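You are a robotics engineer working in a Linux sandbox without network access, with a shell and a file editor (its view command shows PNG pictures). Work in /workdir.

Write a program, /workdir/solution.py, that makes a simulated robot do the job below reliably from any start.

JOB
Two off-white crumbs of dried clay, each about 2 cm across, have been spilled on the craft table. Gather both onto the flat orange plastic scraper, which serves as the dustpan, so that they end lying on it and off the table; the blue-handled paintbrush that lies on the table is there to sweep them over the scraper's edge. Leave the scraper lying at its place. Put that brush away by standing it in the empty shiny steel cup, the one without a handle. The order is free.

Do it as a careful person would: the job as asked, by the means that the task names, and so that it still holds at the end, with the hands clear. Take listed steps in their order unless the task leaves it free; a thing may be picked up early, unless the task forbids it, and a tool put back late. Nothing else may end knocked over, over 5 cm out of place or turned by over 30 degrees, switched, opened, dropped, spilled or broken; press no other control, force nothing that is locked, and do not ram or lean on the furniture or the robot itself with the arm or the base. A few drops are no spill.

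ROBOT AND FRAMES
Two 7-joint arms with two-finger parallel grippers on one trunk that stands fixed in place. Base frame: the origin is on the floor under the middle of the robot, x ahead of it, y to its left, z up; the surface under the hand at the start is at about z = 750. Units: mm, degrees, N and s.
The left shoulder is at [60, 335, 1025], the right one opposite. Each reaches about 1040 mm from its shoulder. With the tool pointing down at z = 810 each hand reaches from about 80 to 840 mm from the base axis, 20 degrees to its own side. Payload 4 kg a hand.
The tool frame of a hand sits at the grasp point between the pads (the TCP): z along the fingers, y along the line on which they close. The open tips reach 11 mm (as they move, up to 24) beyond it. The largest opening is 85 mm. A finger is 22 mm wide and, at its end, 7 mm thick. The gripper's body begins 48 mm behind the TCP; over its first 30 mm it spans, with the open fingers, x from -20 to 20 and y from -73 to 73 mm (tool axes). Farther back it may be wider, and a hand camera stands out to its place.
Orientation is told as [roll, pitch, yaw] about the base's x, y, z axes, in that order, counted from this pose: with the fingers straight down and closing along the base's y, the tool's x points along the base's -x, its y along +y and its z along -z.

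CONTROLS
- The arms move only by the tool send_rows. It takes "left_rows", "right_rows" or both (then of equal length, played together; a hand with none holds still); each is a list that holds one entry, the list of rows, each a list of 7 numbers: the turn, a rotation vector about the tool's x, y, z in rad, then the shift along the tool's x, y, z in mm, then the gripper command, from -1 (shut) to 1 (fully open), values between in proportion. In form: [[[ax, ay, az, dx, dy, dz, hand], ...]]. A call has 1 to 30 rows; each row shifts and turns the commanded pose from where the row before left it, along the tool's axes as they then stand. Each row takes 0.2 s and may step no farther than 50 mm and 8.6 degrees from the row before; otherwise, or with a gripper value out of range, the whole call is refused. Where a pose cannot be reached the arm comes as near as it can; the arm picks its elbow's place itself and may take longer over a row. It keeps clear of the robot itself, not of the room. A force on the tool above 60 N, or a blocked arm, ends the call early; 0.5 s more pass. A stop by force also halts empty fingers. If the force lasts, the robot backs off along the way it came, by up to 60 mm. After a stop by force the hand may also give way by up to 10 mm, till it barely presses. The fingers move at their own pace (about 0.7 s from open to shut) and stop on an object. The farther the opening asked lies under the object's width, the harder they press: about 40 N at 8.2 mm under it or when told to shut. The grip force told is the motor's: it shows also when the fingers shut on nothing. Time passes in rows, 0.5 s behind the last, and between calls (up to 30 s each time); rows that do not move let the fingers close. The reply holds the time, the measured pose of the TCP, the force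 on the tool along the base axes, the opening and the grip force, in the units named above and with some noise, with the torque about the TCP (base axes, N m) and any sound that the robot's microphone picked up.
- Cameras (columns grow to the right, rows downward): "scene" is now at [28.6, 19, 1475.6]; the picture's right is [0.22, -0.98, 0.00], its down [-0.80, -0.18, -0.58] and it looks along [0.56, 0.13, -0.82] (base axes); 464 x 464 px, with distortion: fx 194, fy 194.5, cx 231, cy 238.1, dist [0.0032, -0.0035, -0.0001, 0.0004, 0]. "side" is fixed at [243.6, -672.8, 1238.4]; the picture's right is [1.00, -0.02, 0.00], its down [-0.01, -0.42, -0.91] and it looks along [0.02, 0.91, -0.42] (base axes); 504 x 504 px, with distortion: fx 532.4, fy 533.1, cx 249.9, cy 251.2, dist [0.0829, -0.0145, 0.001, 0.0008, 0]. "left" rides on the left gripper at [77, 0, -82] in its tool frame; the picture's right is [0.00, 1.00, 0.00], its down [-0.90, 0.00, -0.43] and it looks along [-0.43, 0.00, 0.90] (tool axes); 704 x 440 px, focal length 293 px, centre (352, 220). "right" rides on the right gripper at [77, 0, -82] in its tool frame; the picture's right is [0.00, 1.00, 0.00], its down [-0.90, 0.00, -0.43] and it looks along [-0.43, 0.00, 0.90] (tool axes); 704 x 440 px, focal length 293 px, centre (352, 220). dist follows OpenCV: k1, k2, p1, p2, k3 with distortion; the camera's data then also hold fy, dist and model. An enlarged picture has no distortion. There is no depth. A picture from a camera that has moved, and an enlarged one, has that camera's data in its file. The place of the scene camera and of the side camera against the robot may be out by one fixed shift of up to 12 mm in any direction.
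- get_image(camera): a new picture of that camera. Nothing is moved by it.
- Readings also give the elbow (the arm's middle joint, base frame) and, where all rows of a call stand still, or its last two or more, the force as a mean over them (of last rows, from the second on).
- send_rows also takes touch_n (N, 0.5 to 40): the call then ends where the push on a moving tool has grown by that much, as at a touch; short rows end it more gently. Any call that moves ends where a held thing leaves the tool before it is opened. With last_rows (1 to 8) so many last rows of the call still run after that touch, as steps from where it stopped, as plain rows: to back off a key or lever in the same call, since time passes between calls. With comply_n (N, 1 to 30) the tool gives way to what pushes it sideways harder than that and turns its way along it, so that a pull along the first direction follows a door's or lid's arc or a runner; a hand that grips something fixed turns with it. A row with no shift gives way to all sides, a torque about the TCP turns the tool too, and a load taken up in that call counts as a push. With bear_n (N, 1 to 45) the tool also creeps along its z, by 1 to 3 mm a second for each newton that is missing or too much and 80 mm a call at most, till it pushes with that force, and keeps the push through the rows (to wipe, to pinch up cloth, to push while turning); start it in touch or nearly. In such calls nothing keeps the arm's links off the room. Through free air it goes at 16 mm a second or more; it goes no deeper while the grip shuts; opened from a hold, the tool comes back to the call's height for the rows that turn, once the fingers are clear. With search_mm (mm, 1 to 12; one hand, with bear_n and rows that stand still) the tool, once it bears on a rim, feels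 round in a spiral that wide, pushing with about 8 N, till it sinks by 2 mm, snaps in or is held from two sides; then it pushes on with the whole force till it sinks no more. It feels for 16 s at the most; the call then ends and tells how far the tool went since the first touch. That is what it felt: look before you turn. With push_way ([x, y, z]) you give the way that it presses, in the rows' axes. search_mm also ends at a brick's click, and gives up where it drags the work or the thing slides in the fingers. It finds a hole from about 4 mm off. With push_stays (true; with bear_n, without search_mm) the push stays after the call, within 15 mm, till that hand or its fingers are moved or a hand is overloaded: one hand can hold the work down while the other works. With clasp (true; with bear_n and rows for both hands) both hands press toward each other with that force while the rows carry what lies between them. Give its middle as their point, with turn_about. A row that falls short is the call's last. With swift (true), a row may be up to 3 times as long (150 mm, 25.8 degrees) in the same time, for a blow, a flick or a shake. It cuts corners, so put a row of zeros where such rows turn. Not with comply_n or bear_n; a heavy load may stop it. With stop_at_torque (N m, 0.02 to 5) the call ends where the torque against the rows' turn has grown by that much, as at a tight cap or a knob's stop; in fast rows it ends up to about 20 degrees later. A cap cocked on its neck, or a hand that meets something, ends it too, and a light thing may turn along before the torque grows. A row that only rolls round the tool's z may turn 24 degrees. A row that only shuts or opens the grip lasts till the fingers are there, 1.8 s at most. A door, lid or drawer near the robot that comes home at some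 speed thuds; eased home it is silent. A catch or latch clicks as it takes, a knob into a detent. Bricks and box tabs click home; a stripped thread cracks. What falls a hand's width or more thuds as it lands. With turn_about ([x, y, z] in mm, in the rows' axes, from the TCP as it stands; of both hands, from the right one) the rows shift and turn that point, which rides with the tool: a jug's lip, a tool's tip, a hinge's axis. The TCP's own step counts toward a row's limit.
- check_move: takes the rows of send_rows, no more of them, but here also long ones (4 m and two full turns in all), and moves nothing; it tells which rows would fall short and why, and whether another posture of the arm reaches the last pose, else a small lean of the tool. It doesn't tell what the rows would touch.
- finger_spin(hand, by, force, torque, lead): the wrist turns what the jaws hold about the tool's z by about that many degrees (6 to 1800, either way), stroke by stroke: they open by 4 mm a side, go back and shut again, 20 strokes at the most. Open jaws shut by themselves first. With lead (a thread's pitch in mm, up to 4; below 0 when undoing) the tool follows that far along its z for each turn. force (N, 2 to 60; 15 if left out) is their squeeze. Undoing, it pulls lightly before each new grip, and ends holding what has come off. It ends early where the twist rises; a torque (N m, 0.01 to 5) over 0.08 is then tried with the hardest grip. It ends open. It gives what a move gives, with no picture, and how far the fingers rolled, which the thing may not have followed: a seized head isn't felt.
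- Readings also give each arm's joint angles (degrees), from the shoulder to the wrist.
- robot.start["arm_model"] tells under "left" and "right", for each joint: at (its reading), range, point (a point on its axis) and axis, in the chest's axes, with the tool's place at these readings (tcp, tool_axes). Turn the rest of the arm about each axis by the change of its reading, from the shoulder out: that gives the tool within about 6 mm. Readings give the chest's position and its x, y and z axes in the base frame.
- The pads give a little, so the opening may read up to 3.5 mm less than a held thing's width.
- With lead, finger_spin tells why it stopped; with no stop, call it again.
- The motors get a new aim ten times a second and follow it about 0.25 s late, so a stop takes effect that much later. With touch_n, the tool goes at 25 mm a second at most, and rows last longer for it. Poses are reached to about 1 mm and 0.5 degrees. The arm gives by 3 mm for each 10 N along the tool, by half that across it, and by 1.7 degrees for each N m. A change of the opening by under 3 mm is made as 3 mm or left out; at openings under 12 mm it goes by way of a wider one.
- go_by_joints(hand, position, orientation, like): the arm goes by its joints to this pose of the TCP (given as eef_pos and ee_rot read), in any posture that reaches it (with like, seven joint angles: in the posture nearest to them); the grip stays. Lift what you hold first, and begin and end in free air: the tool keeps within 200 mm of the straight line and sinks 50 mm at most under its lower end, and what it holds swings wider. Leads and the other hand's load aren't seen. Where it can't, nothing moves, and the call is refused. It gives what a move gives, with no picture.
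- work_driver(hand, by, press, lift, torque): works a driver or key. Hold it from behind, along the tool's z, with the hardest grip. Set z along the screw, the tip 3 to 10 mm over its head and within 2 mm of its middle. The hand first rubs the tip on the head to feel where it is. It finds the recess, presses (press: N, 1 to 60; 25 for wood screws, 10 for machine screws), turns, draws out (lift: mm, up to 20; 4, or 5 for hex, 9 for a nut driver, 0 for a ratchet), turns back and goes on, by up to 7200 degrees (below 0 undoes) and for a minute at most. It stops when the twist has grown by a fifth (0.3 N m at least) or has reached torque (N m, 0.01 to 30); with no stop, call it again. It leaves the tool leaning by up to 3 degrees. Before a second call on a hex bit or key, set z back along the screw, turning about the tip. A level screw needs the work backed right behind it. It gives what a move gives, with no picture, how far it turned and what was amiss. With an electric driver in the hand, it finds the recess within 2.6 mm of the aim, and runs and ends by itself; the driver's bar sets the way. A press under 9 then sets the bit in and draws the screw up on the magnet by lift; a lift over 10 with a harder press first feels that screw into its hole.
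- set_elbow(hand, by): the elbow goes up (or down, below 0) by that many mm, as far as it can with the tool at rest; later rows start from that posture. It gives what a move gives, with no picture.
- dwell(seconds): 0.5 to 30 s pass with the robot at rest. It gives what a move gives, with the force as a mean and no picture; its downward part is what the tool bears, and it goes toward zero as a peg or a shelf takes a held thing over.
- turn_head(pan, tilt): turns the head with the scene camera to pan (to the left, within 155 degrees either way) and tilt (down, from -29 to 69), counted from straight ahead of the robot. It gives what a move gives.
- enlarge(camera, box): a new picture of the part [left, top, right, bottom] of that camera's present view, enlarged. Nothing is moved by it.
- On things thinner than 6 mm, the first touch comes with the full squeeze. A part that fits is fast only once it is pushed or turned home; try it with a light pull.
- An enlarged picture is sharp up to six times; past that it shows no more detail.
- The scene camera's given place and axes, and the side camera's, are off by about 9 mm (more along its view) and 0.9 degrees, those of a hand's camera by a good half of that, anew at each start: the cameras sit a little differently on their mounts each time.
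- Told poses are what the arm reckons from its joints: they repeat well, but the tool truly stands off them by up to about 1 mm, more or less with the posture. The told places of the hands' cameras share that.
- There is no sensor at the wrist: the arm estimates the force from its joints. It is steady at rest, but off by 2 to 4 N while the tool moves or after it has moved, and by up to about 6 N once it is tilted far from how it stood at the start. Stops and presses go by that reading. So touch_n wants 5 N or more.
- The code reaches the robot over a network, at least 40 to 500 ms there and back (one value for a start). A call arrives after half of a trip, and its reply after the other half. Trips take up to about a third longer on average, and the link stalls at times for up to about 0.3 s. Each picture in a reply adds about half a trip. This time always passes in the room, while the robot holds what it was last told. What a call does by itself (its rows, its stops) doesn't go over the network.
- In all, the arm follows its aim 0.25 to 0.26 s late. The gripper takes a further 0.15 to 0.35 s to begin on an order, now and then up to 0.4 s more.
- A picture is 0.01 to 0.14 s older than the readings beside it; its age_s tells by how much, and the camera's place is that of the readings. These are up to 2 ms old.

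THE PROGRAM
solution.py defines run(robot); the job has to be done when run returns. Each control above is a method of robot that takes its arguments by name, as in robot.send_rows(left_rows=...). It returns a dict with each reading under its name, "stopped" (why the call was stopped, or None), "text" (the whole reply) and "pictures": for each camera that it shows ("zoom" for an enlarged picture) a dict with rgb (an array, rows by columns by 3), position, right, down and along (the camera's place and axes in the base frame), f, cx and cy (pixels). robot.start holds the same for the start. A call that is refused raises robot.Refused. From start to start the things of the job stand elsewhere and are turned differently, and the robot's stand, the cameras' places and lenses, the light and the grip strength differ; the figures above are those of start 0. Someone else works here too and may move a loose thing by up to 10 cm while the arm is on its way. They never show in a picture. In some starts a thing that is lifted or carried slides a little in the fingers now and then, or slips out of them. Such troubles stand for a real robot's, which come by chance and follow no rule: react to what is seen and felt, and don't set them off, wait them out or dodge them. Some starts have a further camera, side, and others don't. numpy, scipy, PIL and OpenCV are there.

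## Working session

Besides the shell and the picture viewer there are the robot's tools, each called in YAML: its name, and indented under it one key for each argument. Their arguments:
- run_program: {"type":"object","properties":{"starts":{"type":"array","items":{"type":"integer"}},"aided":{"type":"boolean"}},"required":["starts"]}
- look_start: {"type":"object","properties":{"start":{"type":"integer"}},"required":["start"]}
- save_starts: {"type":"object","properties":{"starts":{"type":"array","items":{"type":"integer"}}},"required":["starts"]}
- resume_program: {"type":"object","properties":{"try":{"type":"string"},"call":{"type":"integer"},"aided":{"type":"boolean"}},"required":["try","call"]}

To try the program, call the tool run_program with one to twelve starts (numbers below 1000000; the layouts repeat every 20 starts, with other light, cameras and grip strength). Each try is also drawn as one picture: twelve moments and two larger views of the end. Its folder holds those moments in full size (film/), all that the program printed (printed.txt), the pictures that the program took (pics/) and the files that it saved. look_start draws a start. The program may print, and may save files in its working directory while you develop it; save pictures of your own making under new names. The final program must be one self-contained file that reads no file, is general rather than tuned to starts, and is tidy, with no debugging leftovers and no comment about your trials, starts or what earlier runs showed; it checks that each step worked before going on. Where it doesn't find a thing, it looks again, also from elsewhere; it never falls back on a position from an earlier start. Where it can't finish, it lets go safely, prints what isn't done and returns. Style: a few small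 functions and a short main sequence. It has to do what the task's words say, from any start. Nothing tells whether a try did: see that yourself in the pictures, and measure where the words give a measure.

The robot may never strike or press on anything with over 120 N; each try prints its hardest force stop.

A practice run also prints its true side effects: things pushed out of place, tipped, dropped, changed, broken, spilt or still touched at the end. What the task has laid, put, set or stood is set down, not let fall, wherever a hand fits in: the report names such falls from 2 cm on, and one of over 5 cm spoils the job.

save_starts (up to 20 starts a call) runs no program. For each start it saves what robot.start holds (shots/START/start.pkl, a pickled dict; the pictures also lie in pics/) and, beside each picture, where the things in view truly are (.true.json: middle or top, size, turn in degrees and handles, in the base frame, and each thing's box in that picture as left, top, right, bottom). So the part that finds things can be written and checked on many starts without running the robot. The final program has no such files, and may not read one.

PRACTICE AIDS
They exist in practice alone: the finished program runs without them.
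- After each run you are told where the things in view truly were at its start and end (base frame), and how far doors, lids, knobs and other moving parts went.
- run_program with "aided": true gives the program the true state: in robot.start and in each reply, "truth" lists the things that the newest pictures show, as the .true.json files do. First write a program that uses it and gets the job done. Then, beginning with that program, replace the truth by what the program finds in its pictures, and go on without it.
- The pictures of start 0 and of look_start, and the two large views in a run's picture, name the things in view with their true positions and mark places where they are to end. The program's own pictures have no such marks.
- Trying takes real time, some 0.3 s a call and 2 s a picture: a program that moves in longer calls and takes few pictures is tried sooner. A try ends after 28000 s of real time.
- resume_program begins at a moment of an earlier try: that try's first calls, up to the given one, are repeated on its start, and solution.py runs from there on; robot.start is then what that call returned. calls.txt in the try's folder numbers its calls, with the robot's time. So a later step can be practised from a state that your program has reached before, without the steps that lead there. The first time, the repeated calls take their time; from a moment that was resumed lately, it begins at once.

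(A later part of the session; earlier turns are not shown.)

```bash
cd /workdir && sed -n 330,640p dev/d_steps.py; cat dev/z_debug.py
```

```text
        if self.holder.reading("width") < 4:
            raise Trouble("the brush is no longer in the hand")
        marks = brush_marks(view, *self.holder.measured())
        if self.marks is not None and (np.abs(marks - self.marks) / slack > (4, 9)).any():
            self.marks = None
        return self.marks is not None

    def find_brush(self, arm, grip):
        """Hovers over the lying brush until it is seen right under the hand; gives the pose to take it."""
        for height in (110.0, 55.0, 55.0, 55.0):
            brush = self.scene.brush
            position, axes = grip.lying(brush.at(BRUSH_LENGTH), brush.heading)
            if not np.isfinite(self.scene.pick_cost(arm, grip, brush.at(BRUSH_LENGTH), brush.heading)):
                raise OutOfReach("the hand cannot take the brush where it lies now")
            self.bring(arm, position + height * UP, axes)
            found = strongest(see_brushes(arm.look()))
            if found is None:
                raise Trouble("the brush is not where it was")
            self.scene.brush = found
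            if height < 100 and gap(found.point, brush.point) < 8 and abs(wrap(found.heading - brush.heading)) < 5:
                return grip.lying(found.at(BRUSH_LENGTH), found.heading)
        raise Trouble("the brush does not lie still")

    def pick_up(self, arm, grip):
        self.mind_cup(self.scene.brush.at(BRUSH_LENGTH - grip.reach))
        arm.jaws(85)
        position, axes = self.find_brush(arm, grip)
        arm.jaws(26)
        if arm.touch_down(position - UP, axes) > 3.5:
            raise Trouble("a finger came down on something beside the brush")
        arm.follow([(at_height(position, arm.position[2] + 0.7), axes)])
        arm.jaws(0)
        if not 4 < arm.reading("width") < 13:
            arm.jaws(26)
            raise Trouble("the fingers missed the brush")
        self.holder, self.grip, self.marks = arm, grip, None
        arm.follow([(arm.position + HOVER * UP, axes)], 12.0)
        marks = brush_marks(arm.look(), *arm.measured())
        if grip is GRIP and (np.abs(marks - (BRISTLE_LENGTH, BRUSH_LENGTH)) < (7, 16)).all():
            self.marks = marks

    def lay_down(self, taker):
        """Lays the brush on a clear place from which the taker can have it."""
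        arm = self.holder
        rest = self.scene.plan_rest(arm, self.grip, taker)
        position, axes = self.grip.lying(rest.at(BRUSH_LENGTH), rest.heading)
        self.mind_cup(position)
        self.bring(arm, position + 50 * UP, axes)
        arm.touch_down(position - UP, axes)
        arm.follow([(arm.position + UP, axes)])
        arm.jaws(26)
        self.holder, self.scene.brush = None, rest
        arm.follow([(arm.position + 40 * UP, axes)], 15.0)

    def put_fingers_down(self, slide):
        self.mind_cup(slide.position, slide.position + slide.shift)
        slide.arm.jaws(0)
        self.bring(slide.arm, slide.position + 25 * UP, slide.axes)
        if abs(slide.arm.touch_down(slide.position, slide.axes)) > 4:
            raise Trouble("the fingers did not come down where they should")

    def free_brush(self, slide):
        """Pushes the brush out from beside something that leaves no room for a hand."""
        arm = slide.arm
        self.put_fingers_down(slide)
        arm.follow([(arm.position + 2 * UP + shift, slide.axes) for shift in (0.0, slide.shift)], 4.0)
        arm.lift(60)
        self.scene.brush = strongest(see_brushes(self.look_down(self.scene.brush.at(90) + slide.shift, 170.0)))
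        if self.scene.brush is None:
            raise Trouble("the brush is not where it was pushed")

    def has_brush(self, arm):
        """Whether that hand holds the brush well; if not, takes a step toward that."""
        if arm is self.holder and self.marks is not None:
            return True
        if self.holder:
            self.lay_down(arm)
        pick = self.scene.plan_pick(arm)
        if pick:
            self.pick_up(*pick)
        else:
            self.free_brush(self.scene.plan_freeing(self.arms))
        return False

    # ------------------------------------------------------------ sweeping

    def line_up(self, stroke, *places):
        """Hovers behind the crumb and looks; gives the crumb's index if the stroke still fits."""
        scene, arm, scraper = self.scene, stroke.arm, self.scene.scraper
        index = int(np.argmin(gap(np.array(scene.crumbs), stroke.crumb)))
        first, last, axes = scene.stroke_poses(*stroke[1:])
        self.mind_cup(first, last, *places)
        self.bring(arm, hovering(first, axes), axes)
        view = arm.look()
        seated = self.still_seated(view)
        if not self.notice(view, [index]):
            self.look_for([index])
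            self.bring(arm, hovering(first, axes), axes)
        moved = max(gap(scene.crumbs[index], stroke.crumb), gap(scene.scraper.point, scraper.point))
        return index if seated and moved < 5 else None

    def push(self, arm, points, axes, rest):
        """Lowers the brush to the first point, sweeps through the others and lifts it off to rest."""
        back = points[-1] + 5 * way(bearing(points[0] - points[-1]))
        down, along, away = ([(point, axes) for point in part] for part in (
            [hovering(points[0], axes), points[0]], points[1:], [back, hovering(back, axes), hovering(rest, axes)]))
        if not arm.can_follow(down + along + away):
            arm.give_up(points[0], axes)
        arm.follow(down, 12.0)
        arm.follow(along, 12.5)
        arm.follow(away, 15.0)

    def look_after(self, arm, index, goal):
        self.scene.crumbs[index] = goal
        view = arm.look()
        self.still_seated(view)
        if not self.notice(view, [index]):
            self.look_for([index])

    def sweep(self, stroke):
        """Pushes a crumb along the table, or along the scraper."""
        scene = self.scene
        by_scraper = scene.scraper.local(stroke.goal)
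        index = self.line_up(stroke)
        if index is not None:
            goal = scene.scraper.at(*by_scraper)
            first, last, axes = scene.stroke_poses(scene.crumbs[index], goal, stroke.hold)
            self.push(stroke.arm, [first, last], axes, last + 10 * way(bearing(first - last)))
            self.look_after(stroke.arm, index, goal)

    def pin(self, entry, by_scraper, index):
        """Presses the free hand on the scraper's handle, unless something has moved meanwhile."""
        scene, pinner = self.scene, entry.pinner
        pinner.jaws(0)
        self.travel(pinner, entry.position + 25 * UP, entry.axes)
        view = entry.stroke.arm.look()
        self.notice_crumb(view, index, 8, 0.6)
        self.notice_scraper(view)
        position = at_height(scene.scraper.at(*by_scraper), entry.position[2])
        if scene.entry_goals(scene.crumbs[index])[1] > 5 or gap(position, entry.position) > 8:
            return False
        if abs(pinner.touch_down(position, entry.axes)) > 4:
            raise Trouble("the finger did not come down on the scraper")
        pinner.press_down(18)
        return True

    def roll_over_edge(self, stroke, crumb):
        """Sweeps a crumb up to the scraper's edge and rolls it over; gives the place where it should land."""
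        goal, _ = self.scene.entry_goals(crumb)
        first, last, axes = self.scene.stroke_poses(crumb, goal, stroke.hold)
        forward = way(bearing(last - first))
        at_edge = first + forward * (LEAD + AT_EDGE - self.scene.scraper.local(crumb)[0])
        points = [first + RISE[0][1] * UP] + [at_edge + on * forward + up * UP for on, up in RISE]
        self.push(stroke.arm, points, axes, first)
        return goal

    def sweep_over_edge(self, entry):
        """Pins the scraper with the free hand while the brush takes a crumb over its edge."""
        arm, by_scraper = entry.stroke.arm, self.scene.scraper.local(entry.position)
        index = self.line_up(entry.stroke, entry.position)
        if index is None:
            return
        waiting, goal = (arm.position, arm.axes), self.scene.crumbs[index]
        try:
            if self.pin(entry, by_scraper, index):
                goal = self.roll_over_edge(entry.stroke, self.scene.crumbs[index])
        finally:
            if np.linalg.norm(arm.position - waiting[0]) > 12:
                arm.attempt([(at_height(arm.position, waiting[0][2]), waiting[1]), waiting], 15.0)
            entry.pinner.lift(25)
            self.park(entry.pinner)
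        self.look_after(arm, index, goal)

    def crumbs_are_aboard(self):
        """Looks at the scraper from above; tells whether both crumbs lie well on it."""
        self.look_for([0, 1])
        return self.scene.margins().min() > SAFE_MARGIN - 1

    def shift_scraper(self, slide):
        """Draws the scraper along under a fingertip."""
        if slide.arm is self.holder:
            return self.lay_down(slide.arm)
        self.find_scraper()
        self.put_fingers_down(slide)
        self.home = self.home or self.scene.scraper
        slide.arm.press_down(6, slide.shift)
        slide.arm.lift(40)
        self.scene = self.scene.with_scraper_shifted(slide.shift)
        self.find_scraper()

    def gather(self):
        """Does the next thing toward having both crumbs on the scraper; tells whether that is done."""
        action = self.scene.plan(self.arms, self.holder)
        if action is None and self.home and gap(self.home.at(48), self.scene.scraper.at(48)) > 7:
            action = self.scene.plan_shift(self.arms, self.holder, self.home.at(48) - self.scene.scraper.at(48))
            if action is None:
                raise Trouble("the scraper cannot be slid back to its place")
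        if action is None:
            return self.crumbs_are_aboard()
        if isinstance(action, Slide):
            self.shift_scraper(action)
        elif isinstance(action, Entry):
            if self.has_brush(action.stroke.arm):
                self.sweep_over_edge(action)
        elif self.has_brush(action.arm):
            self.sweep(action)
        return False

    # ------------------------------------------------------------ putting away

    def stand_brush(self, arm):
        """Stands the brush in the cup on its handle's end and lets go; tells whether it got so far."""
        cost, position, axes = self.scene.plan_stand(arm)
        if not np.isfinite(cost):
            raise Trouble("no hand can get at the cup")
        heading, tilts = bearing(axes[:, 2]), np.linspace(15, 90 - LEAN, 8)
        above, drawn = position + 112 * UP - 12 * way(heading), position - 50 * axes[:, 2]
        raising = arm.tilting(above, heading, tilts)
        down = [(at_height(above, position[2] + 45), axes), (position + 12 * UP, axes)]
        self.bring(arm, *raising[0])
        if not arm.can_follow(raising + down + [(position, axes), (drawn, axes), (drawn + 130 * UP, axes)]):
            arm.give_up(position, axes)
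        try:
            arm.follow(raising)
            if not self.still_seated(arm.look(), 1.8):
                return False
            arm.follow(down, 12.0)
            arm.attempt([(position, axes)], 2.0, touch_n=8)
            if arm.position[2] > position[2] + 8:
                raise Trouble("the brush did not go down to the cup's floor")
            arm.jaws(40)
            self.holder = None
            arm.follow([(drawn, axes)], 10.0)
            return True
        finally:
            arm.attempt([(at_height(arm.position, position[2] + 130), arm.axes)], 25.0)
            arm.attempt(arm.tilting(arm.position, heading, tilts[::-1]))

    def put_away(self):
        """Does the next thing toward having the brush in the cup; tells whether it stands there."""
        arm = min(self.arms, key=lambda arm: self.scene.plan_stand(arm)[0] + 300 * (arm is not self.holder))
        if not self.has_brush(arm):
            return False
        self.find_cup()
        if not self.stand_brush(arm):
            return False
        if not brush_in_cup(self.look_down(self.scene.cup, 270.0), self.scene.cup):
            raise Trouble("the brush does not stand in the cup")
        return True

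    def clear_hands(self):
        """Lays the brush down if a hand still has it, and takes both hands away."""
        if self.holder:
            self.lay_down(self.holder)
        self.park_both()
        return True

    # ------------------------------------------------------------ troubles

    def park_both(self):
        for arm in sorted(self.arms, key=lambda arm: -arm.position[1] * arm.side):
            self.park(arm)

    def lift_hands(self):
        """Lifts the hands clear, and finds out whether one still has the brush."""
        for arm in self.arms:
            if arm.position[2] < TABLE + 250:
                arm.lift(min(130.0, TABLE + 270 - arm.position[2]))
        if self.holder and self.holder.reading("width") < 4:
            self.holder = None

    def carry_out(self, step, most, name):
        """Repeats a step until it tells that it is done, and starts afresh after a trouble."""
        remedy, troubles = None, []
        for _ in range(most):
            try:
                if remedy:
                    remedy()
                remedy = None
                if step():
                    return True
            except (Trouble, self.robot.Refused) as trouble:
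                self.lift_hands()
                if isinstance(trouble, OutOfReach) and not remedy:
                    remedy = self.park_both
                else:
                    remedy = self.survey
                    troubles.append(trouble)
            if len(troubles) > 7:
                break
        print(f"Not done: {name}. {'The last trouble: %s.' % troubles[-1] if troubles else ''}")
        return False


def run(robot):
    job = Job(robot)
    if job.carry_out(job.survey, 3, "any part of the job"):
        job.carry_out(job.gather, 60, "gathering the crumbs onto the scraper at its place")
        job.carry_out(job.put_away, 15, "standing the brush in the cup")
    job.carry_out(job.clear_hands, 5, "taking the hands away")


# ======== development logging only
import pickle as _pickle
np.set_printoptions(precision=1, suppress=True, linewidth=200)
_LOG = open('log.txt', 'w'); _S = {'t': 0, 'truth': {}, 'n': 0, 'looks': [], 'job': None, 'ctx': [], 'elbow': 0}
def _log(*a):
    print('%3.0f #%d' % (_S['t'], _S['n']), *a, file=_LOG, flush=True)
class _Spy:
    def __init__(s, r): s.r = r; s.start = r.start; s.Refused = r.Refused
    def __getattr__(s, k):
        def f(**kw):
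            t0 = _S['t']
            try: o = getattr(s.r, k)(**kw)
            except s.r.Refused as e:
                _log('   REFUSED', k, str(e)[:150]); raise
            _S['n'] += 1
            if k == 'go_by_joints':
                J = np.array(o[kw['hand'] + '_joint angles'])
                if np.abs(J - kw['like']).max() > 50 or _S.get('verbose'): _log('   GBJ %.1fs' % (o['time_s'] - t0), J.round(), np.round(kw['like']))
            _S['t'] = o.get('time_s', _S['t'])
            for t in o.get('truth') or []:
                nm = t['name']
                if nm == 'clay crumb': nm += '%d' % t['size'][0]
                if nm in ('clay crumb20', 'clay crumb17', 'blue paintbrush', 'orange plastic scraper', 'steel tool cup'): _S['truth'][nm] = dict(t, n=_S['n'])
            if k == 'check_move' and 'fall short' in o['text']: _log('   CHK', o['text'][:170].replace('\n', ' ').replace('would fall short', '').replace('(1 is at the shoulder)', ''))
            if o.get('stopped') and ('touch_n' not in kw or 'left the' in o['stopped']): _log('   STOP', o['stopped'][:90])
            if 'heard' in o.get('text', ''): _log('   SOUND', [l for l in o['text'].split('\n') if 'heard' in l])
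            return o
        return f
def _m(job): return ' m%d,%d' % tuple(job.marks) if job.holder and job.marks is not None else ''
def _state(job):
    sc = job.scene; T = _S['truth']
    if sc is None: return ''
    out = ' '.join('(%.0f,%.0f)' % sc.scraper.local(c) for c in sc.crumbs) + _m(job)
    if 'orange plastic scraper' in T:
        s = T['orange plastic scraper']; P = Pose(np.array(s['centre']) - 48.5 * way(s['yaw']), s['yaw'])
        out += ' | T ' + ' '.join('(%.0f,%.0f%s)' % (*P.local(np.array(T[k]['centre'])), ' t%d' % T[k]['tilt'] if T[k]['tilt'] > 3 else '') for k in ('clay crumb20', 'clay crumb17') if k in T)
        out += ' S%.0f,%.0f,%.0f' % (*s['centre'][:2], s['yaw'])
    return out
def _fmt(a):
    if isinstance(a, Arm): return a.name[0]
    if isinstance(a, Grip): return 'G%.0f/%.0f' % (a.reach, a.angle)
    if isinstance(a, Stroke): return '%s %d,%d>%d,%d s%d r%d%s' % (a.arm.name[0], *a.crumb[:2], *a.goal[:2], *a.hold[:2], ' tip' * bool(a.hold[2] < 15))
    if isinstance(a, Entry): return 'c%d %s' % (a.cost, _fmt(a.stroke))
    if isinstance(a, Slide): return 'c%d %s %s' % (a.cost, a.arm.name[0], a.shift[:2])
    return str(a)
def _wrap(name):
    f = getattr(Job, name)
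    def g(self, *a):
        _S['job'] = self; _S['ctx'].append(name)
        try: r = f(self, *a)
        except Trouble as e:
            _log(name, *map(_fmt, a), '!!', str(e)[:90]); raise
        finally: _S['ctx'].pop()
        if name in ('pick_up', 'lay_down', 'stand_brush'): _log(name, *map(_fmt, a), r if r is not None else '', _m(self))
        elif name not in ('find_cup', 'put_away', 'clear_hands'): _log(name, *map(_fmt, a), r if r is not None else '', _state(self))
        return r
    setattr(Job, name, g)
for _n in ('survey', 'pick_up', 'lay_down', 'sweep', 'find_cup', 'stand_brush', 'sweep_over_edge', 'look_for', 'shift_scraper', 'free_brush', 'put_away', 'clear_hands'): _wrap(_n)
_td = Arm.touch_down
def _td2(self, p, a):
    r = _td(self, p, a)
    if abs(r) > 2.2: _log('   touch', self.name, '%.1f' % r, self.reading('force'), str(self.reply['stopped'])[:20])
    return r
Arm.touch_down = _td2
_pic = Arm.picture
def _pic2(self):
    p = _pic(self); j = _S['job']; sc = j and j.scene
    e = self.body(*self.measured(), HAND_BALLS)[-4, :3] - self.reading('elbow'); _S['elbow'] = max(_S['elbow'], np.linalg.norm(e))
    _S['looks'].append(dict(hand=self.name, at=np.array(p['position']), along=np.array(p['along']), mount=self.mount, pose=self.measured(), n=_S['n'], ctx=list(_S['ctx']), elbow=e,
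        truth={k: dict(v) for k, v in _S['truth'].items()}, held=bool(j and j.holder is self), mark=j and j.marks, joints=self.reading('joint angles'),
        crumbs=sc and [c.copy() for c in sc.crumbs], scraper=sc and (sc.scraper.point, sc.scraper.heading), cup=sc and sc.cup, front=sc and sc.table.front))
    return p
Arm.picture = _pic2
_run = run
def run(robot):
    try: _run(_Spy(robot))
    except Exception:
        import traceback; _log(traceback.format_exc()); raise
    finally: _pickle.dump(_S['looks'], open('looks.pkl', 'wb'))
    _log('end; elbow off %.0f' % _S['elbow'])
def _dump(sc, name):
    _pickle.dump(dict(table=sc.table.__dict__, cup=sc.cup, scraper=sc.scraper.__dict__, brush=sc.brush and sc.brush.__dict__, crumbs=sc.crumbs), open(name, 'wb'))
_plan = Scene.plan
def _plan2(self, *a):
    if not _S.get('dumped'): _S['dumped'] = 1; _dump(self, 'scene.pkl')
    try: return _plan(self, *a)
    except Trouble as e:
        _log('plan !!', e); _dump(self, 'noplan.pkl'); raise
Scene.plan = _plan2
```

```bash
cd /workdir && cat dev/b_see.py
```

```text
# ---------------------------------------------------------------- seeing

def sample(image, pixels):
    """An image's values at a table of pixels."""
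    parts = np.array_split(pixels.astype(np.float32), 1 + len(pixels) // 30000)
    return np.concatenate([cv2.remap(image, part, None, cv2.INTER_LINEAR, borderMode=cv2.BORDER_REPLICATE)
                           for part in parts])


class View:
    """A picture with its camera's place, corrected by what is known of the camera's mount."""

    def __init__(self, picture, mount):
        self.image = np.log(picture["rgb"].astype(np.float32) + 10)
        self.axes = np.stack([picture[k] for k in ("right", "down", "along")], axis=1)
        self.position = picture["position"] + self.axes @ mount[:3]
        self.axes = self.axes @ turn(UP, mount[3])
        self.focal = picture["f"]
        self.centre = np.array([picture["cx"], picture["cy"]]) - 0.5

    def pixel(self, points):
        local = (points - self.position) @ self.axes
        return self.centre + self.focal * local[..., :2] / np.maximum(local[..., 2:], 1.0)

    def point(self, pixels, z):
        slope = (np.asarray(pixels, float) - self.centre) / self.focal
        ray = slope @ self.axes[:, :2].T + self.axes[:, 2]
        return self.position + ray * (z - self.position[2]) / ray[..., 2:]

    def sees(self, points, margin=4):
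        pixels = self.pixel(points)
        return ((pixels > margin) & (pixels < np.array(self.image.shape[1::-1]) - margin)).all(-1)

    def colours(self, points):
        """Log colours at an array of points."""
        return sample(self.image, self.pixel(points).reshape(-1, points.shape[-2], 2)).reshape(points.shape)

    def from_above(self, z, cell=1.0):
        """A grid of points at one height round the picture's middle, and its colours."""
        middle, half = self.point(self.centre, z), 0.95 * (self.position[2] - z)
        grid = plane(*(np.arange(v - half, v + half, cell) for v in middle[:2]), z)
        return grid, cv2.GaussianBlur(self.colours(grid), (0, 0), 0.8)


def peaks(grid, strength, least, size):
    """(strength, middle) of the strongest places in a map."""
    found = []
    while strength.max() > least and len(found) < 6:
        peak = np.unravel_index(strength.argmax(), strength.shape)
        distance = gap(grid, grid[peak])
        near = distance < size / 2.5
        weight = np.maximum(strength[near] - 0.8 * strength[peak], 0)
        found.append((float(strength[peak]), weight @ grid[near] / weight.sum()))
        strength[distance < size] = 0
    return found


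RADII, SPOKES = np.arange(0.5, 14, dtype=np.float32), way(np.arange(0, 360, 11.25))[:, :2]


def circles(view, points, radii):
    """Pixels of circles round each point, square to the line of sight."""
    rays = points - view.position
    first = np.cross(rays, view.axes[:, 0])
    middles = view.pixel(points)[:, None]
    spans = np.stack([view.pixel(points + axis / np.linalg.norm(axis, axis=1, keepdims=True))
                      for axis in (first, np.cross(rays, first))], axis=1) - middles
    return np.float32(np.multiply.outer(radii, SPOKES).reshape(-1, 2)) @ np.float32(spans) + np.float32(middles)


def roundness(shades):
    """How much of a crisp round outline shows in shades on circles, from 0 to 1."""
    outward = np.abs(shades[:, 7:] - shades[:, 5:-2]) / 2
    onward = np.abs(np.roll(shades, 1, 2) - np.roll(shades, -1, 2)) * len(SPOKES) / (4 * np.pi * RADII[:, None])
    edge = np.maximum(outward - 2 * onward[:, 6:-1], 0)
    edge = np.max([edge[:, :-2], edge[:, 1:-1], edge[:, 2:]], axis=0)
    return (edge / (edge + 0.01)).mean(axis=2).max(axis=1)


def dome_likeness(shades):
    """How well shades on circles fall off like those of a dome, against what is left over."""
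    radii = RADII[:shades.shape[1], None] * np.ones(len(SPOKES))
    weights = np.sqrt(radii / radii.sum()).ravel()
    shapes = np.stack([radii ** 0, radii * SPOKES[:, 0], radii * SPOKES[:, 1], -radii ** 2.5])
    basis = np.linalg.qr((shapes.reshape(4, -1) * weights).T)[0]
    values = shades.reshape(len(shades), -1) * weights
    parts = values @ basis
    rest = (values ** 2).sum(axis=1) - (parts ** 2).sum(axis=1)
    return parts[:, 3] * np.sign(basis[0, 3]) / np.sqrt(np.abs(rest) + 0.012 ** 2)


def see_crumbs(view, allowed, least):
    """Crumbs are pale, round and domed, with the light table or the scraper round them."""
    distance = view.position[2] - TABLE
    middle, steps = view.point(view.centre, TABLE), np.arange(-230, 230, max(distance / 160, 1.4))
    grid = plane(middle[0] + steps, middle[1] + steps, TABLE + 7)
    chosen = view.sees(grid, 12) & allowed(grid)
    if not chosen.any():
        return []
    inside, outside = (sample(view.image, circles(view, grid[chosen], radius)) for radius in (2.5, 14.0))
    red, _, blue = inside.mean(axis=1).T
    light = np.minimum(red, np.percentile(outside[..., 0], 30, axis=1)) - np.percentile(view.image[..., 0], 80)
    shade = cv2.GaussianBlur(view.image[..., 1:].mean(axis=2), (0, 0), max(0.45 * view.focal / distance, 0.5))
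    shades = sample(shade, circles(view, grid[chosen], RADII)).reshape(-1, len(RADII), len(SPOKES))
    dome = np.max([dome_likeness(shades[:, :size]) for size in (7, 8, 10)], axis=0)
    strength = np.zeros(chosen.shape)
    strength[chosen] = (roundness(shades) + np.clip(dome, 0, 3) / 10) * ((light > -0.8) & (red - blue < 0.5))
    return peaks(grid, strength, least, 15)


def see_cups(view):
    """The steel cup is dark just inside its rim, nearly all the way round."""
    cell = 1.5
    grid, colours = view.from_above(CUP_TOP, cell)
    outside, inside = (np.stack([np.roll(colours[..., 0], np.rint(spoke * radius / cell).astype(int), (0, 1))
                                 for spoke in SPOKES[::2]])
                       for radius in (CUP_RADIUS + 3.5, CUP_RADIUS - 4.5))
    darker = cv2.GaussianBlur(np.sort(outside - inside, axis=0)[:8].mean(axis=0), (0, 0), 1.0)
    return peaks(grid, darker * view.sees(grid, 30), 0.05, CUP_RADIUS)


def see_brushes(view):
    """A lying brush: (strength, pose at the handle's end, heading toward the bristles)."""
    grid, colours = view.from_above(TABLE + BRUSH_RADIUS)
    blueness = colours[..., 2] - colours[..., 0]
    blue = (blueness - cv2.blur(blueness, (41, 41)) > 0.3) & (blueness > 0) & view.sees(grid)
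    _, labels, stats, _ = cv2.connectedComponentsWithStats(
        cv2.dilate(blue.astype(np.uint8), np.ones((5, 5))))
    found = []
    for label in 1 + np.flatnonzero(stats[1:, cv2.CC_STAT_AREA] > 600):
        patch = (labels == label) & blue
        points = grid[patch & (blueness > 0.35 * np.percentile(blueness[patch], 75))]
        if len(points) < 300:
            continue
        line = Pose(points.mean(axis=0), bearing(np.linalg.eigh(np.cov(points[:, :2].T))[1][:, 1]))
        along, across = line.local(points)
        if abs(np.ptp(along) - (BRUSH_LENGTH - HEAD_LENGTH)) > 16 or across.std() > 3.5:
            continue
        ends = [Pose(line.at(along.max()), line.heading), Pose(line.at(along.min()), line.heading + 180)]
        heads = [streak(view, end) for end in ends]
        end = ends[int(np.argmax(heads))]
        found.append((abs(heads[0] - heads[1]), Pose(end.at(HEAD_LENGTH - BRUSH_LENGTH), end.heading)))
    return found


def streak(view, line):
    """How much a line of the brush head's length stands out from the table beside it."""
    left, middle, right = view.colours(np.stack(
        [line.at(np.arange(4, HEAD_LENGTH - 3), side, BRUSH_RADIUS) for side in (8, 0, -8)]))
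    return float(np.minimum(np.abs(middle - left), np.abs(middle - right)).max(axis=1).mean())


def see_scrapers(view):
    """The scraper: (strength, pose at the middle of its edge, heading toward the handle)."""
    cell = 2.0
    grid, colours = view.from_above(TABLE + 2, cell)
    disc = cv2.getStructuringElement(cv2.MORPH_ELLIPSE, (17, 17))
    orange = cv2.morphologyEx(colours[..., 0] - colours[..., 1], cv2.MORPH_TOPHAT, disc)
    orange = np.clip(orange / 0.1, 0, 1) * view.sees(grid)
    patch = plane(*[np.arange(-30, 31) * cell] * 2, TABLE)
    guesses = []
    for heading in range(0, 360, 8):
        margin = scraper_margin(Pose(-48 * way(heading), heading), patch)
        inside, around = margin > 0, (margin < -2) & (margin > -10)
        match = cv2.filter2D(orange, -1, inside / inside.sum() - around / around.sum())
        peak = np.unravel_index(match.argmax(), match.shape)
        guesses.append((match[peak], Pose(grid[peak] - 48 * way(heading), heading)))
    strength, guess = max(guesses, key=lambda entry: entry[0])
    return [fit_scraper(view, guess)] if strength > 0.4 else []


def fit_scraper(view, guess):
    """Lays the scraper's outline on the picture's edges: (share of it that shows, pose)."""
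    depths, across = np.arange(4.0, 96, 3), np.arange(-21.0, 22, 2)
    widths = np.interp(depths, *SCRAPER.T)
    outline = np.concatenate([depths + 1j * widths, depths - 1j * widths, 2 + 1j * across]) - 40
    normals = np.concatenate([1j + 0 * depths, -1j + 0 * depths, -1 + 0 * across])
    pairs = np.stack([outline - 1.3 * normals, outline + 1.3 * normals])
    best = np.array([*guess.at(40)[:2], guess.heading])
    offsets = np.mgrid[-4:5, -4:5, -4:5].reshape(3, -1).T
    for step in (1.5, 1.0, 0.3):
        trials = best + step * offsets
        spots = (pairs * np.exp(1j * np.radians(trials[:, 2, None, None]))
                 + (trials[:, 0] + 1j * trials[:, 1])[:, None, None])
        colours = view.colours(np.stack([spots.real, spots.imag, TABLE + 2 + 0 * spots.real], -1))
        contrast = (colours[:, 0] - colours[:, 1]) @ np.float32([1.0, -0.7, -0.3])
        scores = (contrast / (np.abs(contrast) + 0.15)).mean(axis=1)
        best = trials[scores.argmax()]
    shown = float(np.mean(contrast[scores.argmax()] > 0.03))
    return shown, Pose(Pose(best, best[2]).at(-40), best[2])


def steepest_drop(profile):
    drop = np.maximum(-np.diff(profile), 0) ** 2 + 1e-9
    near = np.flatnonzero(np.abs(np.arange(len(drop)) - drop.argmax()) <= 3)
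    return 0.5 + np.average(near, weights=drop[near])


def camera_mount(pictures, position, axes):
    """The hand camera's shift and roll, from where the open fingertips stand in its pictures."""
    light = np.max([p["rgb"].mean(axis=2) for p in pictures], axis=0)
    middle, seen = light.shape[1] // 2, []
    for side in (-1, 1):
        half = light[200:, middle + 30 * side::side]
        top = steepest_drop(half[:135, :160].min(axis=1))
        inner = steepest_drop(half[int(top) + 8:int(top) + 38, :160].min(axis=0))
        seen += [middle + side * (30 + inner), 200 + top]
    corners = position + np.concatenate([FINGER_CORNERS * (1, -1, 1), FINGER_CORNERS]) @ axes.T

    def misfit(mount):
        return View(pictures[-1], mount).pixel(corners)[[0, 1, 2, 3], [0, 1, 0, 1]] - seen

    mount = least_squares(misfit, np.zeros(4)).x
    return mount if np.abs(mount).max() < 25 and abs(mount[3]) < 3 else np.zeros(4)


def strongest(sightings):
    return max(sightings, key=lambda sighting: sighting[0])[1] if sightings else None


def pooled(sightings, radius):
    """Joins sightings of the same thing; gives (summed strength, middle), the strongest first."""
    things = []
    while sightings:
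        groups = [[s for s in sightings if gap(s[1], point) < radius] for _, point in sightings]
        group = max(groups, key=lambda members: sum(s[0] for s in members))
        strengths = [s[0] for s in group]
        things.append((sum(strengths), np.average([s[1] for s in group], axis=0, weights=strengths)))
        sightings = [s for s in sightings if not any(s is member for member in group)]
    return things


def behind_cup(view, cup, points):
    """Whether the cup covers points on the table in this view."""
    part = min((CUP_TOP - TABLE) / (view.position[2] - TABLE), 1.0)
    return off_line(cup, points, points + part * (view.position - points)) < CUP_RADIUS + 4


class Table:
    """The clear part of the table: from its front edge to the other things that stand on it."""
    CELL = 2.0
    XS, YS = np.arange(140.0, 720, CELL), np.arange(-640.0, 640, CELL)

    def __init__(self, views, cup, brush, scraper):
        grid = plane(self.XS, self.YS, TABLE)
        known = ((off_line(grid, brush.point, brush.at(BRUSH_LENGTH)) < 16)
                 | (scraper_margin(scraper, grid) > -10) | (gap(grid, cup) < CUP_RADIUS + 14))
        nearest = np.argmin([np.abs(self.YS - view.position[1]) for view in views], axis=0)
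        edges = np.zeros(known.shape, bool)
        for index, view in enumerate(views):
            colours = cv2.blur(view.colours(grid), (3, 1))
            step = np.abs(np.roll(colours, 1, 0) - np.roll(colours, -1, 0)).max(axis=2)
            hidden = cv2.dilate(behind_cup(view, cup, grid).astype(np.uint8), np.ones((7, 7))) > 0
            edges |= (step > 0.12) & (nearest == index) & view.sees(grid) & ~known & ~hidden
        middle = views[0].position[0]
        share = edges[:, np.abs(self.YS) < 450].mean(axis=1) * (self.XS < middle)
        self.front = float(self.XS[np.flatnonzero(share > 0.6 * share.max())[-1]] - 2)
        far = np.where(edges & (grid[..., 0] > middle), grid[..., 0], self.XS[-1]).min(axis=0)
        clear = grid[..., 0] < grey_closing(far, 17) + 2
        clear[:, [0, -1]] = False
        self.distances = cv2.distanceTransform(clear.astype(np.uint8), cv2.DIST_L2, 5) * self.CELL

    def room(self, points):
        """Distance from points to the other things on the table."""
        cells = np.rint((points[..., :2] - (self.XS[0], self.YS[0])) / self.CELL).astype(int)
        cells = np.clip(cells, 0, np.array(self.distances.shape) - 1)
        return self.distances[cells[..., 0], cells[..., 1]]


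def brush_marks(view, position, axes):
    """Where the bristles and the handle of a held brush end, counted from its tip's due place."""
    lines = GRIP.point(np.arange(BRUSH_LENGTH)) + np.arange(-3.0, 3.5, 0.75)[:, None, None] * (0, 1, 0)
    red, green, blue = cv2.blur(view.colours(position + lines @ axes.T), (3, 2)).T
    fading = np.convolve(np.median((red - green)[:36, 2:-2], axis=1), [-1] * 4 + [1] * 4, "valid")
    handle = (blue - red)[110:].max(axis=1)
    shows = np.flatnonzero(handle > max(0.4 * handle[:30].max(), 0.03))
    return np.array([4 + fading.argmax(), 111 + shows.max(initial=0)])


def brush_in_cup(view, cup):
    """Whether the blue handle shows in the cup's mouth, seen from above."""
    grid, colours = view.from_above(CUP_TOP)
    blue = (colours[..., 2] - colours[..., 0] > 0.3) & (gap(grid, cup) < CUP_RADIUS + 10)
    return blue.sum() > 40
```

```bash
cd /workdir && ls runs/024_start134 && cut -c1-200 runs/024_start134/log.txt | head -70; echo; cut -c1-200 runs/024_start136/log.txt | head -60
```

```text
calls.txt
film
film.png
log.txt
looks.pkl
noplan.pkl
pics
printed.txt
scene.pkl
solution.py
 36 #13 survey True (220,198) (-59,-5) | T (213,202) (-63,-6) S529,-231,88
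 66 #28 pick_up r G63/0   m15,175
 77 #36 sweep r 530,-341>526,-304 s-1 r0  (216,200) (-27,1) m15,175 | T (213,202) (-27,0) S529,-231,88
105 #54 sweep_over_edge c74 r 525,-306>527,-262 s-1 r18  (214,201) (14,-2) | T (213,203) (12,-1 t148) S530,-231,88
114 #61 lay_down r  
128 #75 pick_up r G63/0   m15,175
134 #83 sweep r 528,-264>528,-235 s-1 r0  (214,201) (41,1) m15,175 | T (213,203) (39,1 t153) S530,-231,88
145 #91 sweep r 332,-60>384,-144 s1 r0  (128,150) (41,1) m15,175 | T (128,153) (39,1 t153) S530,-231,88
152 #99 sweep r 380,-147>420,-216 s1 r0  (58,109) (41,1) m15,175 | T (60,111) (39,1 t153) S530,-231,88
163 #110 look_for [0]  (-25,48) (41,-2) m15,175 | T (-26,48) (39,1 t153) S530,-231,88
163 #110 sweep r 420,-218>478,-304 s1 r0  (-25,48) (41,-2) m15,175 | T (-26,48) (39,1 t153) S530,-231,88
172 #118 sweep r 478,-303>526,-302 s1 r0  (-22,-0) (41,-2) m15,175 | T (-23,-2) (39,1 t153) S530,-231,88
202 #136 sweep_over_edge c65 r 530,-302>529,-263 s-1 r0  (39,-34) (41,1) | T (40,-33) (39,1 t153) S531,-232,88
211 #143 lay_down r  
226 #157 pick_up r G63/0   m14,175
233 #165 sweep r 564,-242>564,-144 s-1 r0  (139,-31) (41,2) m14,175 | T (109,-20) (118,-3) S540,-202,85
243 #173 sweep r 564,-142>492,-180 s1 r0  (107,42) (41,2) m14,175 | T (107,9) (124,7) S524,-221,117
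252 #181 sweep r 490,-171>456,-288 s1 r0  (-9,63) (41,2) | T (16,82) (30,94) S525,-221,116
264 #188 lay_down r  
278 #202 pick_up r G63/0   m15,175
286 #208 look_for [0] !! a crumb or the scraper is not where it was
286 #208 sweep r 464,-286>527,-302 s1 r0 !! a crumb or the scraper is not where it was
315 #222 survey True (16,81) (30,93) m15,175 | T (16,82) (30,94) S525,-221,116
334 #231 sweep r 465,-284>456,-324 s1 r0  (-18,108) (29,96) m15,175 | T (-15,107) (-1,120) S525,-221,116
346 #239 sweep r 456,-326>555,-282 s1 r0  (-17,17) (49,102) | T (-16,18) (9,31) S529,-220,125
355 #246 lay_down r  
369 #260 pick_up r G63/0   m14,175
380 #268 sweep r 553,-283>566,-272 s-1 r0  (-14,20) (68,107) m14,175 | T (-9,27) (19,25) S537,-216,142
380 #268 plan !! there is no clear way from a crumb to the scraper
456 #300 look_for [0 1]  (-10,27) (19,25) m14,175 | T (-9,27) (19,25) S537,-216,142
456 #300 survey True (-10,27) (19,25) m14,175 | T (-9,27) (19,25) S537,-216,142
456 #300 plan !! there is no clear way from a crumb to the scraper
495 #318 look_for [0 1]  (19,25) (-10,27) m14,175 | T (-9,27) (19,25) S537,-216,142
495 #318 survey True (19,25) (-10,27) m14,175 | T (-9,27) (19,25) S537,-216,142
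495 #318 plan !! there is no clear way from a crumb to the scraper
572 #349 look_for [0 1]  (-10,26) (19,25) m14,175 | T (-9,27) (19,25) S537,-216,142
572 #349 survey True (-10,26) (19,25) m14,175 | T (-9,27) (19,25) S537,-216,142
572 #349 plan !! there is no clear way from a crumb to the scraper
612 #367 look_for [0 1]  (19,25) (-10,27) m14,175 | T (-9,27) (19,25) S537,-216,142
612 #367 survey True (19,25) (-10,27) m14,175 | T (-9,27) (19,25) S537,-216,142
612 #367 plan !! there is no clear way from a crumb to the scraper
689 #398 look_for [0 1]  (-10,27) (19,25) m14,175 | T (-9,27) (19,25) S537,-216,142
689 #398 survey True (-10,27) (19,25) m14,175 | T (-9,27) (19,25) S537,-216,142
689 #398 plan !! there is no clear way from a crumb to the scraper
728 #416 look_for [0 1]  (19,25) (-10,26) m14,175 | T (-9,27) (19,25) S537,-216,142
728 #416 survey True (19,25) (-10,26) m14,175 | T (-9,27) (19,25) S537,-216,142
728 #416 plan !! there is no clear way from a crumb to the scraper
752 #431 stand_brush r True 
760 #435 end; elbow off 110

 36 #13 survey True (22,202) (340,122) | T (22,203) (342,124) S559,-65,171
 78 #32 shift_scraper c12 l [-69.1  11. ]  (-45,200) (273,119) | T (-46,204) (274,125) S492,-54,171
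103 #51 pick_up r G115/0  
114 #61 lay_down r  
130 #78 pick_up r G63/0   m15,175
141 #86 sweep r 550,-267>478,-180 s-1 r-30  (40,122) (273,119) m15,175 | T (41,125) (274,125) S492,-54,171
154 #97 sweep r 478,-177>550,-108 s-1 r0  (-25,46) (269,129) m15,175 | T (-22,48) (274,125) S492,-54,171
164 #108 sweep r 553,-111>558,-66 s-1 r0  (-24,1) (271,125) m15,175 | T (-24,2) (274,125) S492,-54,171
199 #130 sweep_over_edge c134 r 561,-66>520,-58 s-1 r0  (14,2) (272,124) | T (14,1 t144) (273,125) S491,-54,171
210 #137 lay_down r  
223 #151 pick_up r G63/0   m15,175
236 #162 sweep r 523,-61>496,-54 s1 r0  (43,-1) (273,120) m15,175 | T (44,1 t144) (273,125) S491,-54,171
252 #171 sweep r 249,-138>370,-108 s1 r30  (43,-1) (161,70) m15,175 | T (44,1 t144) (162,73) S491,-54,171
261 #179 sweep r 367,-106>442,-108 s1 r0  (39,2) (89,60) m15,175 | T (44,1 t144) (89,61) S491,-54,171
269 #187 sweep r 439,-107>555,-112 s1 r0  (43,3) (-22,44) m15,175 | T (44,1 t144) (-21,45) S491,-54,171
282 #198 sweep r 552,-107>552,-63 s-1 r0  (48,1) (-14,2) m15,175 | T (44,1 t144) (-11,2) S491,-54,171
319 #220 sweep_over_edge c91 r 550,-65>520,-58 s-1 r0  (47,3) (10,-0) | T (45,1 t144) (11,-1 t144) S492,-54,171
361 #239 look_for [0 1]  (9,-2) (44,1) | T (45,1 t144) (11,-1 t144) S492,-54,171
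361 #239 survey True (9,-2) (44,1) | T (45,1 t144) (11,-1 t144) S492,-54,171
404 #257 look_for [0 1]  (44,1) (10,-2) | T (45,1 t144) (11,-1 t144) S492,-54,171
404 #257 survey True (44,1) (10,-2) | T (45,1 t144) (11,-1 t144) S492,-54,171
446 #275 look_for [0 1]  (44,1) (9,-2) | T (45,1 t144) (11,-1 t144) S492,-54,171
446 #275 survey True (44,1) (9,-2) | T (45,1 t144) (11,-1 t144) S492,-54,171
483 #293 look_for [0 1]  (9,-2) (44,1) | T (45,1 t144) (11,-1 t144) S492,-54,171
483 #293 survey True (9,-2) (44,1) | T (45,1 t144) (11,-1 t144) S492,-54,171
526 #311 look_for [0 1]  (44,0) (9,-2) | T (45,1 t144) (11,-1 t144) S492,-54,171
526 #311 survey True (44,0) (9,-2) | T (45,1 t144) (11,-1 t144) S492,-54,171
567 #329 look_for [0 1]  (43,1) (9,-2) | T (45,1 t144) (11,-1 t144) S492,-54,171
567 #329 survey True (43,1) (9,-2) | T (45,1 t144) (11,-1 t144) S492,-54,171
604 #347 look_for [0 1]  (10,-2) (44,0) | T (45,1 t144) (11,-1 t144) S492,-54,171
604 #347 survey True (10,-2) (44,0) | T (45,1 t144) (11,-1 t144) S492,-54,171
616 #355 lay_down r  
629 #369 pick_up r G63/0   m14,175
651 #383 stand_brush r True 
655 #387 end; elbow off 244
```

```bash
cd /workdir && cat dev/common.py dev/lk.py dev/t15.py dev/mont.py
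```

```text
import glob,pickle,sys,os,json
exec(''.join(open(f).read() for f in sorted(glob.glob('/workdir/dev/[a-d]_*.py'))))
np.set_printoptions(precision=1,suppress=True,linewidth=200)
def datasets(pat='runs/*/data.pkl'):
    for f in sorted(glob.glob('/workdir/'+pat)):
        yield f.split('/')[-2],pickle.load(open(f,'rb'))
def truths(data):
    T={}
    for d in data:
        for t in d['truth']: T[t['name']+(str(int(t['size'][0])) if t['name']=='clay crumb' else '')]=t
    return T
def load_pic(path):
    from PIL import Image
    j=json.load(open(path[:-4]+'.json')); p={k:np.array(v) if isinstance(v,list) else v for k,v in j.items()}
    p['rgb']=np.array(Image.open(path).convert('RGB')); return p
def tool_pose(p):
    C=np.stack([p[k] for k in('right','down','along')],1); a=np.radians(25.5)
    M=np.array([[0,1,0],[-np.cos(a),0,-np.sin(a)],[-np.sin(a),0,np.cos(a)]]).T; R=C@M.T
    return p['position']-R@np.array([77,0,-82.]),R
def load_scene(path):
    d=pickle.load(open(path,'rb')); t=Table.__new__(Table); t.__dict__.update(d['table'])
    mk=lambda q: q and Pose(q['point'],q['heading'])
    return Scene(t,d['cup'],mk(d['scraper']),mk(d['brush']),list(d['crumbs']))
def draw_scene(sc,name=''):
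    T=sc.table; g=plane(T.XS,T.YS,TABLE); im=np.full(g.shape,255,np.uint8)
    im[T.distances<=0]=(90,90,90); im[g[...,0]<T.front]=(200,200,200); im[scraper_margin(sc.scraper,g)>0]=(0,140,255); im[gap(g,sc.cup)<41]=(60,60,60)
    if sc.brush: im[off_line(g,sc.brush.point,sc.brush.at(175))<4]=(255,0,0); im[gap(g,sc.brush.at(170))<6]=(0,0,255)
    for c in sc.crumbs: im[gap(g,c)<10]=(0,160,0)
    im=im[::-1,::-1][:,70:-70].copy(); cv2.putText(im,name,(3,14),0,0.5,(0,0,255),1); return im
class FakeRobot: start=pickle.load(open('/workdir/shots/0/start.pkl','rb'))
exec(open('/workdir/dev/common.py').read())
def looks(run):
    """looks of a run, each with its picture path"""
    L=pickle.load(open(f'/workdir/runs/{run}/looks.pkl','rb'))
    js=[(f,json.load(open(f))) for f in sorted(glob.glob(f'/workdir/runs/{run}/pics/*.json'), key=lambda f:int(os.path.basename(f).split('_')[0])) if 'true' not in f]
    js=[(f,j) for f,j in js if f.endswith('_left.json') or f.endswith('_right.json')]
    k=0
    for l in L:
        l['path']=None
        for i in range(k,len(js)):
            f,j=js[i]
            if f.endswith(l['hand']+'.json') and np.abs(np.array(j['position'])-l['at']).max()<0.11:
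                l['path']=f[:-5]+'.png'; k=i+1; break
    return L
def view_of(l,L=None):
    m=l['mount']
    if m is None: m=next((x['mount'] for x in L if x['hand']==l['hand'] and x['mount'] is not None),np.zeros(4))
    return View(load_pic(l['path']),m)
if __name__=='__main__' and len(sys.argv)>1 and sys.argv[0].endswith('lk.py'):
    for l in looks(sys.argv[1])[int(sys.argv[2]):int(sys.argv[3])]:
        print(l['n'],l['path'] and os.path.basename(l['path']),'/'.join(l['ctx']),l['pose'][0],'J',l['joints'].round(),'E',l['elbow'].round())
exec(open('dev/common.py').read())
import time
for f in sorted(glob.glob(sys.argv[1] if len(sys.argv)>1 else 'runs/023*/scene.pkl')):
    job=Job(FakeRobot); sc=load_scene(f); out=[]; t0=time.time(); holder=None
    try:
      for k in range(20):
        a=sc.plan(job.arms,holder)
        if a is None: break
        if isinstance(a,Slide): out.append('<%s %d,%d>'%(a.arm.name[0],*a.shift[:2])); sc=sc.with_scraper_shifted(a.shift); continue
        s=a.stroke if isinstance(a,Entry) else a
        if holder is None:
            if not sc.plan_pick(s.arm):
                q=sc.plan_freeing(job.arms); out.append('{%s %d,%d}'%(q.arm.name[0],*q.shift[:2])); sc.brush=sc.brush.shifted(q.shift*(1-12/np.linalg.norm(q.shift)))
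            h,g=sc.plan_pick(s.arm); out.append('(%s %.0f/%.0f)'%(h.name[0],g.reach,g.angle))
        if holder is not s.arm: out.append('['+s.arm.name[0]+']'); holder=s.arm
        out.append(('E%d'%a.cost if isinstance(a,Entry) else '.')+('/%d'%s.hold[1] if s.hold[1] else '')+'t'*bool(s.hold[2]<15))
        i=int(np.argmin([gap(c,s.crumb) for c in sc.crumbs])); sc.crumbs[i]=sc.scraper.at(15,1) if isinstance(a,Entry) else s.goal
    except Trouble as e: out.append(str(e)[:20])
    st=[sc.plan_stand(a) for a in job.arms]
    print(f[14:17],'%.2fs'%((time.time()-t0)/(k+1)),''.join(out),[(int(min(9999,c)),int(bearing(A[:,2])),int(a.twist(p,A)),int(a.bend(p,A))) for a,(c,p,A) in zip(job.arms,st)])
import sys,cv2,numpy as np
out=sys.argv[1]; cols=int(sys.argv[2]); sc=float(sys.argv[3])
ims=[]
for f in sys.argv[4:]:
    im=cv2.imread(f)
    if im is None: continue
    im=cv2.resize(im,None,fx=sc,fy=sc,interpolation=cv2.INTER_AREA if sc<1 else cv2.INTER_CUBIC)
    cv2.putText(im,f[-34:],(3,12),0,0.4,(0,255,255),1)
    ims.append(im)
h=max(i.shape[0] for i in ims); w=max(i.shape[1] for i in ims)
rows=(len(ims)+cols-1)//cols
M=np.zeros((rows*h,cols*w,3),np.uint8)
for k,i in enumerate(ims):
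    M[k//cols*h:k//cols*h+i.shape[0],k%cols*w:k%cols*w+i.shape[1]]=i
cv2.imwrite(out,M)
```

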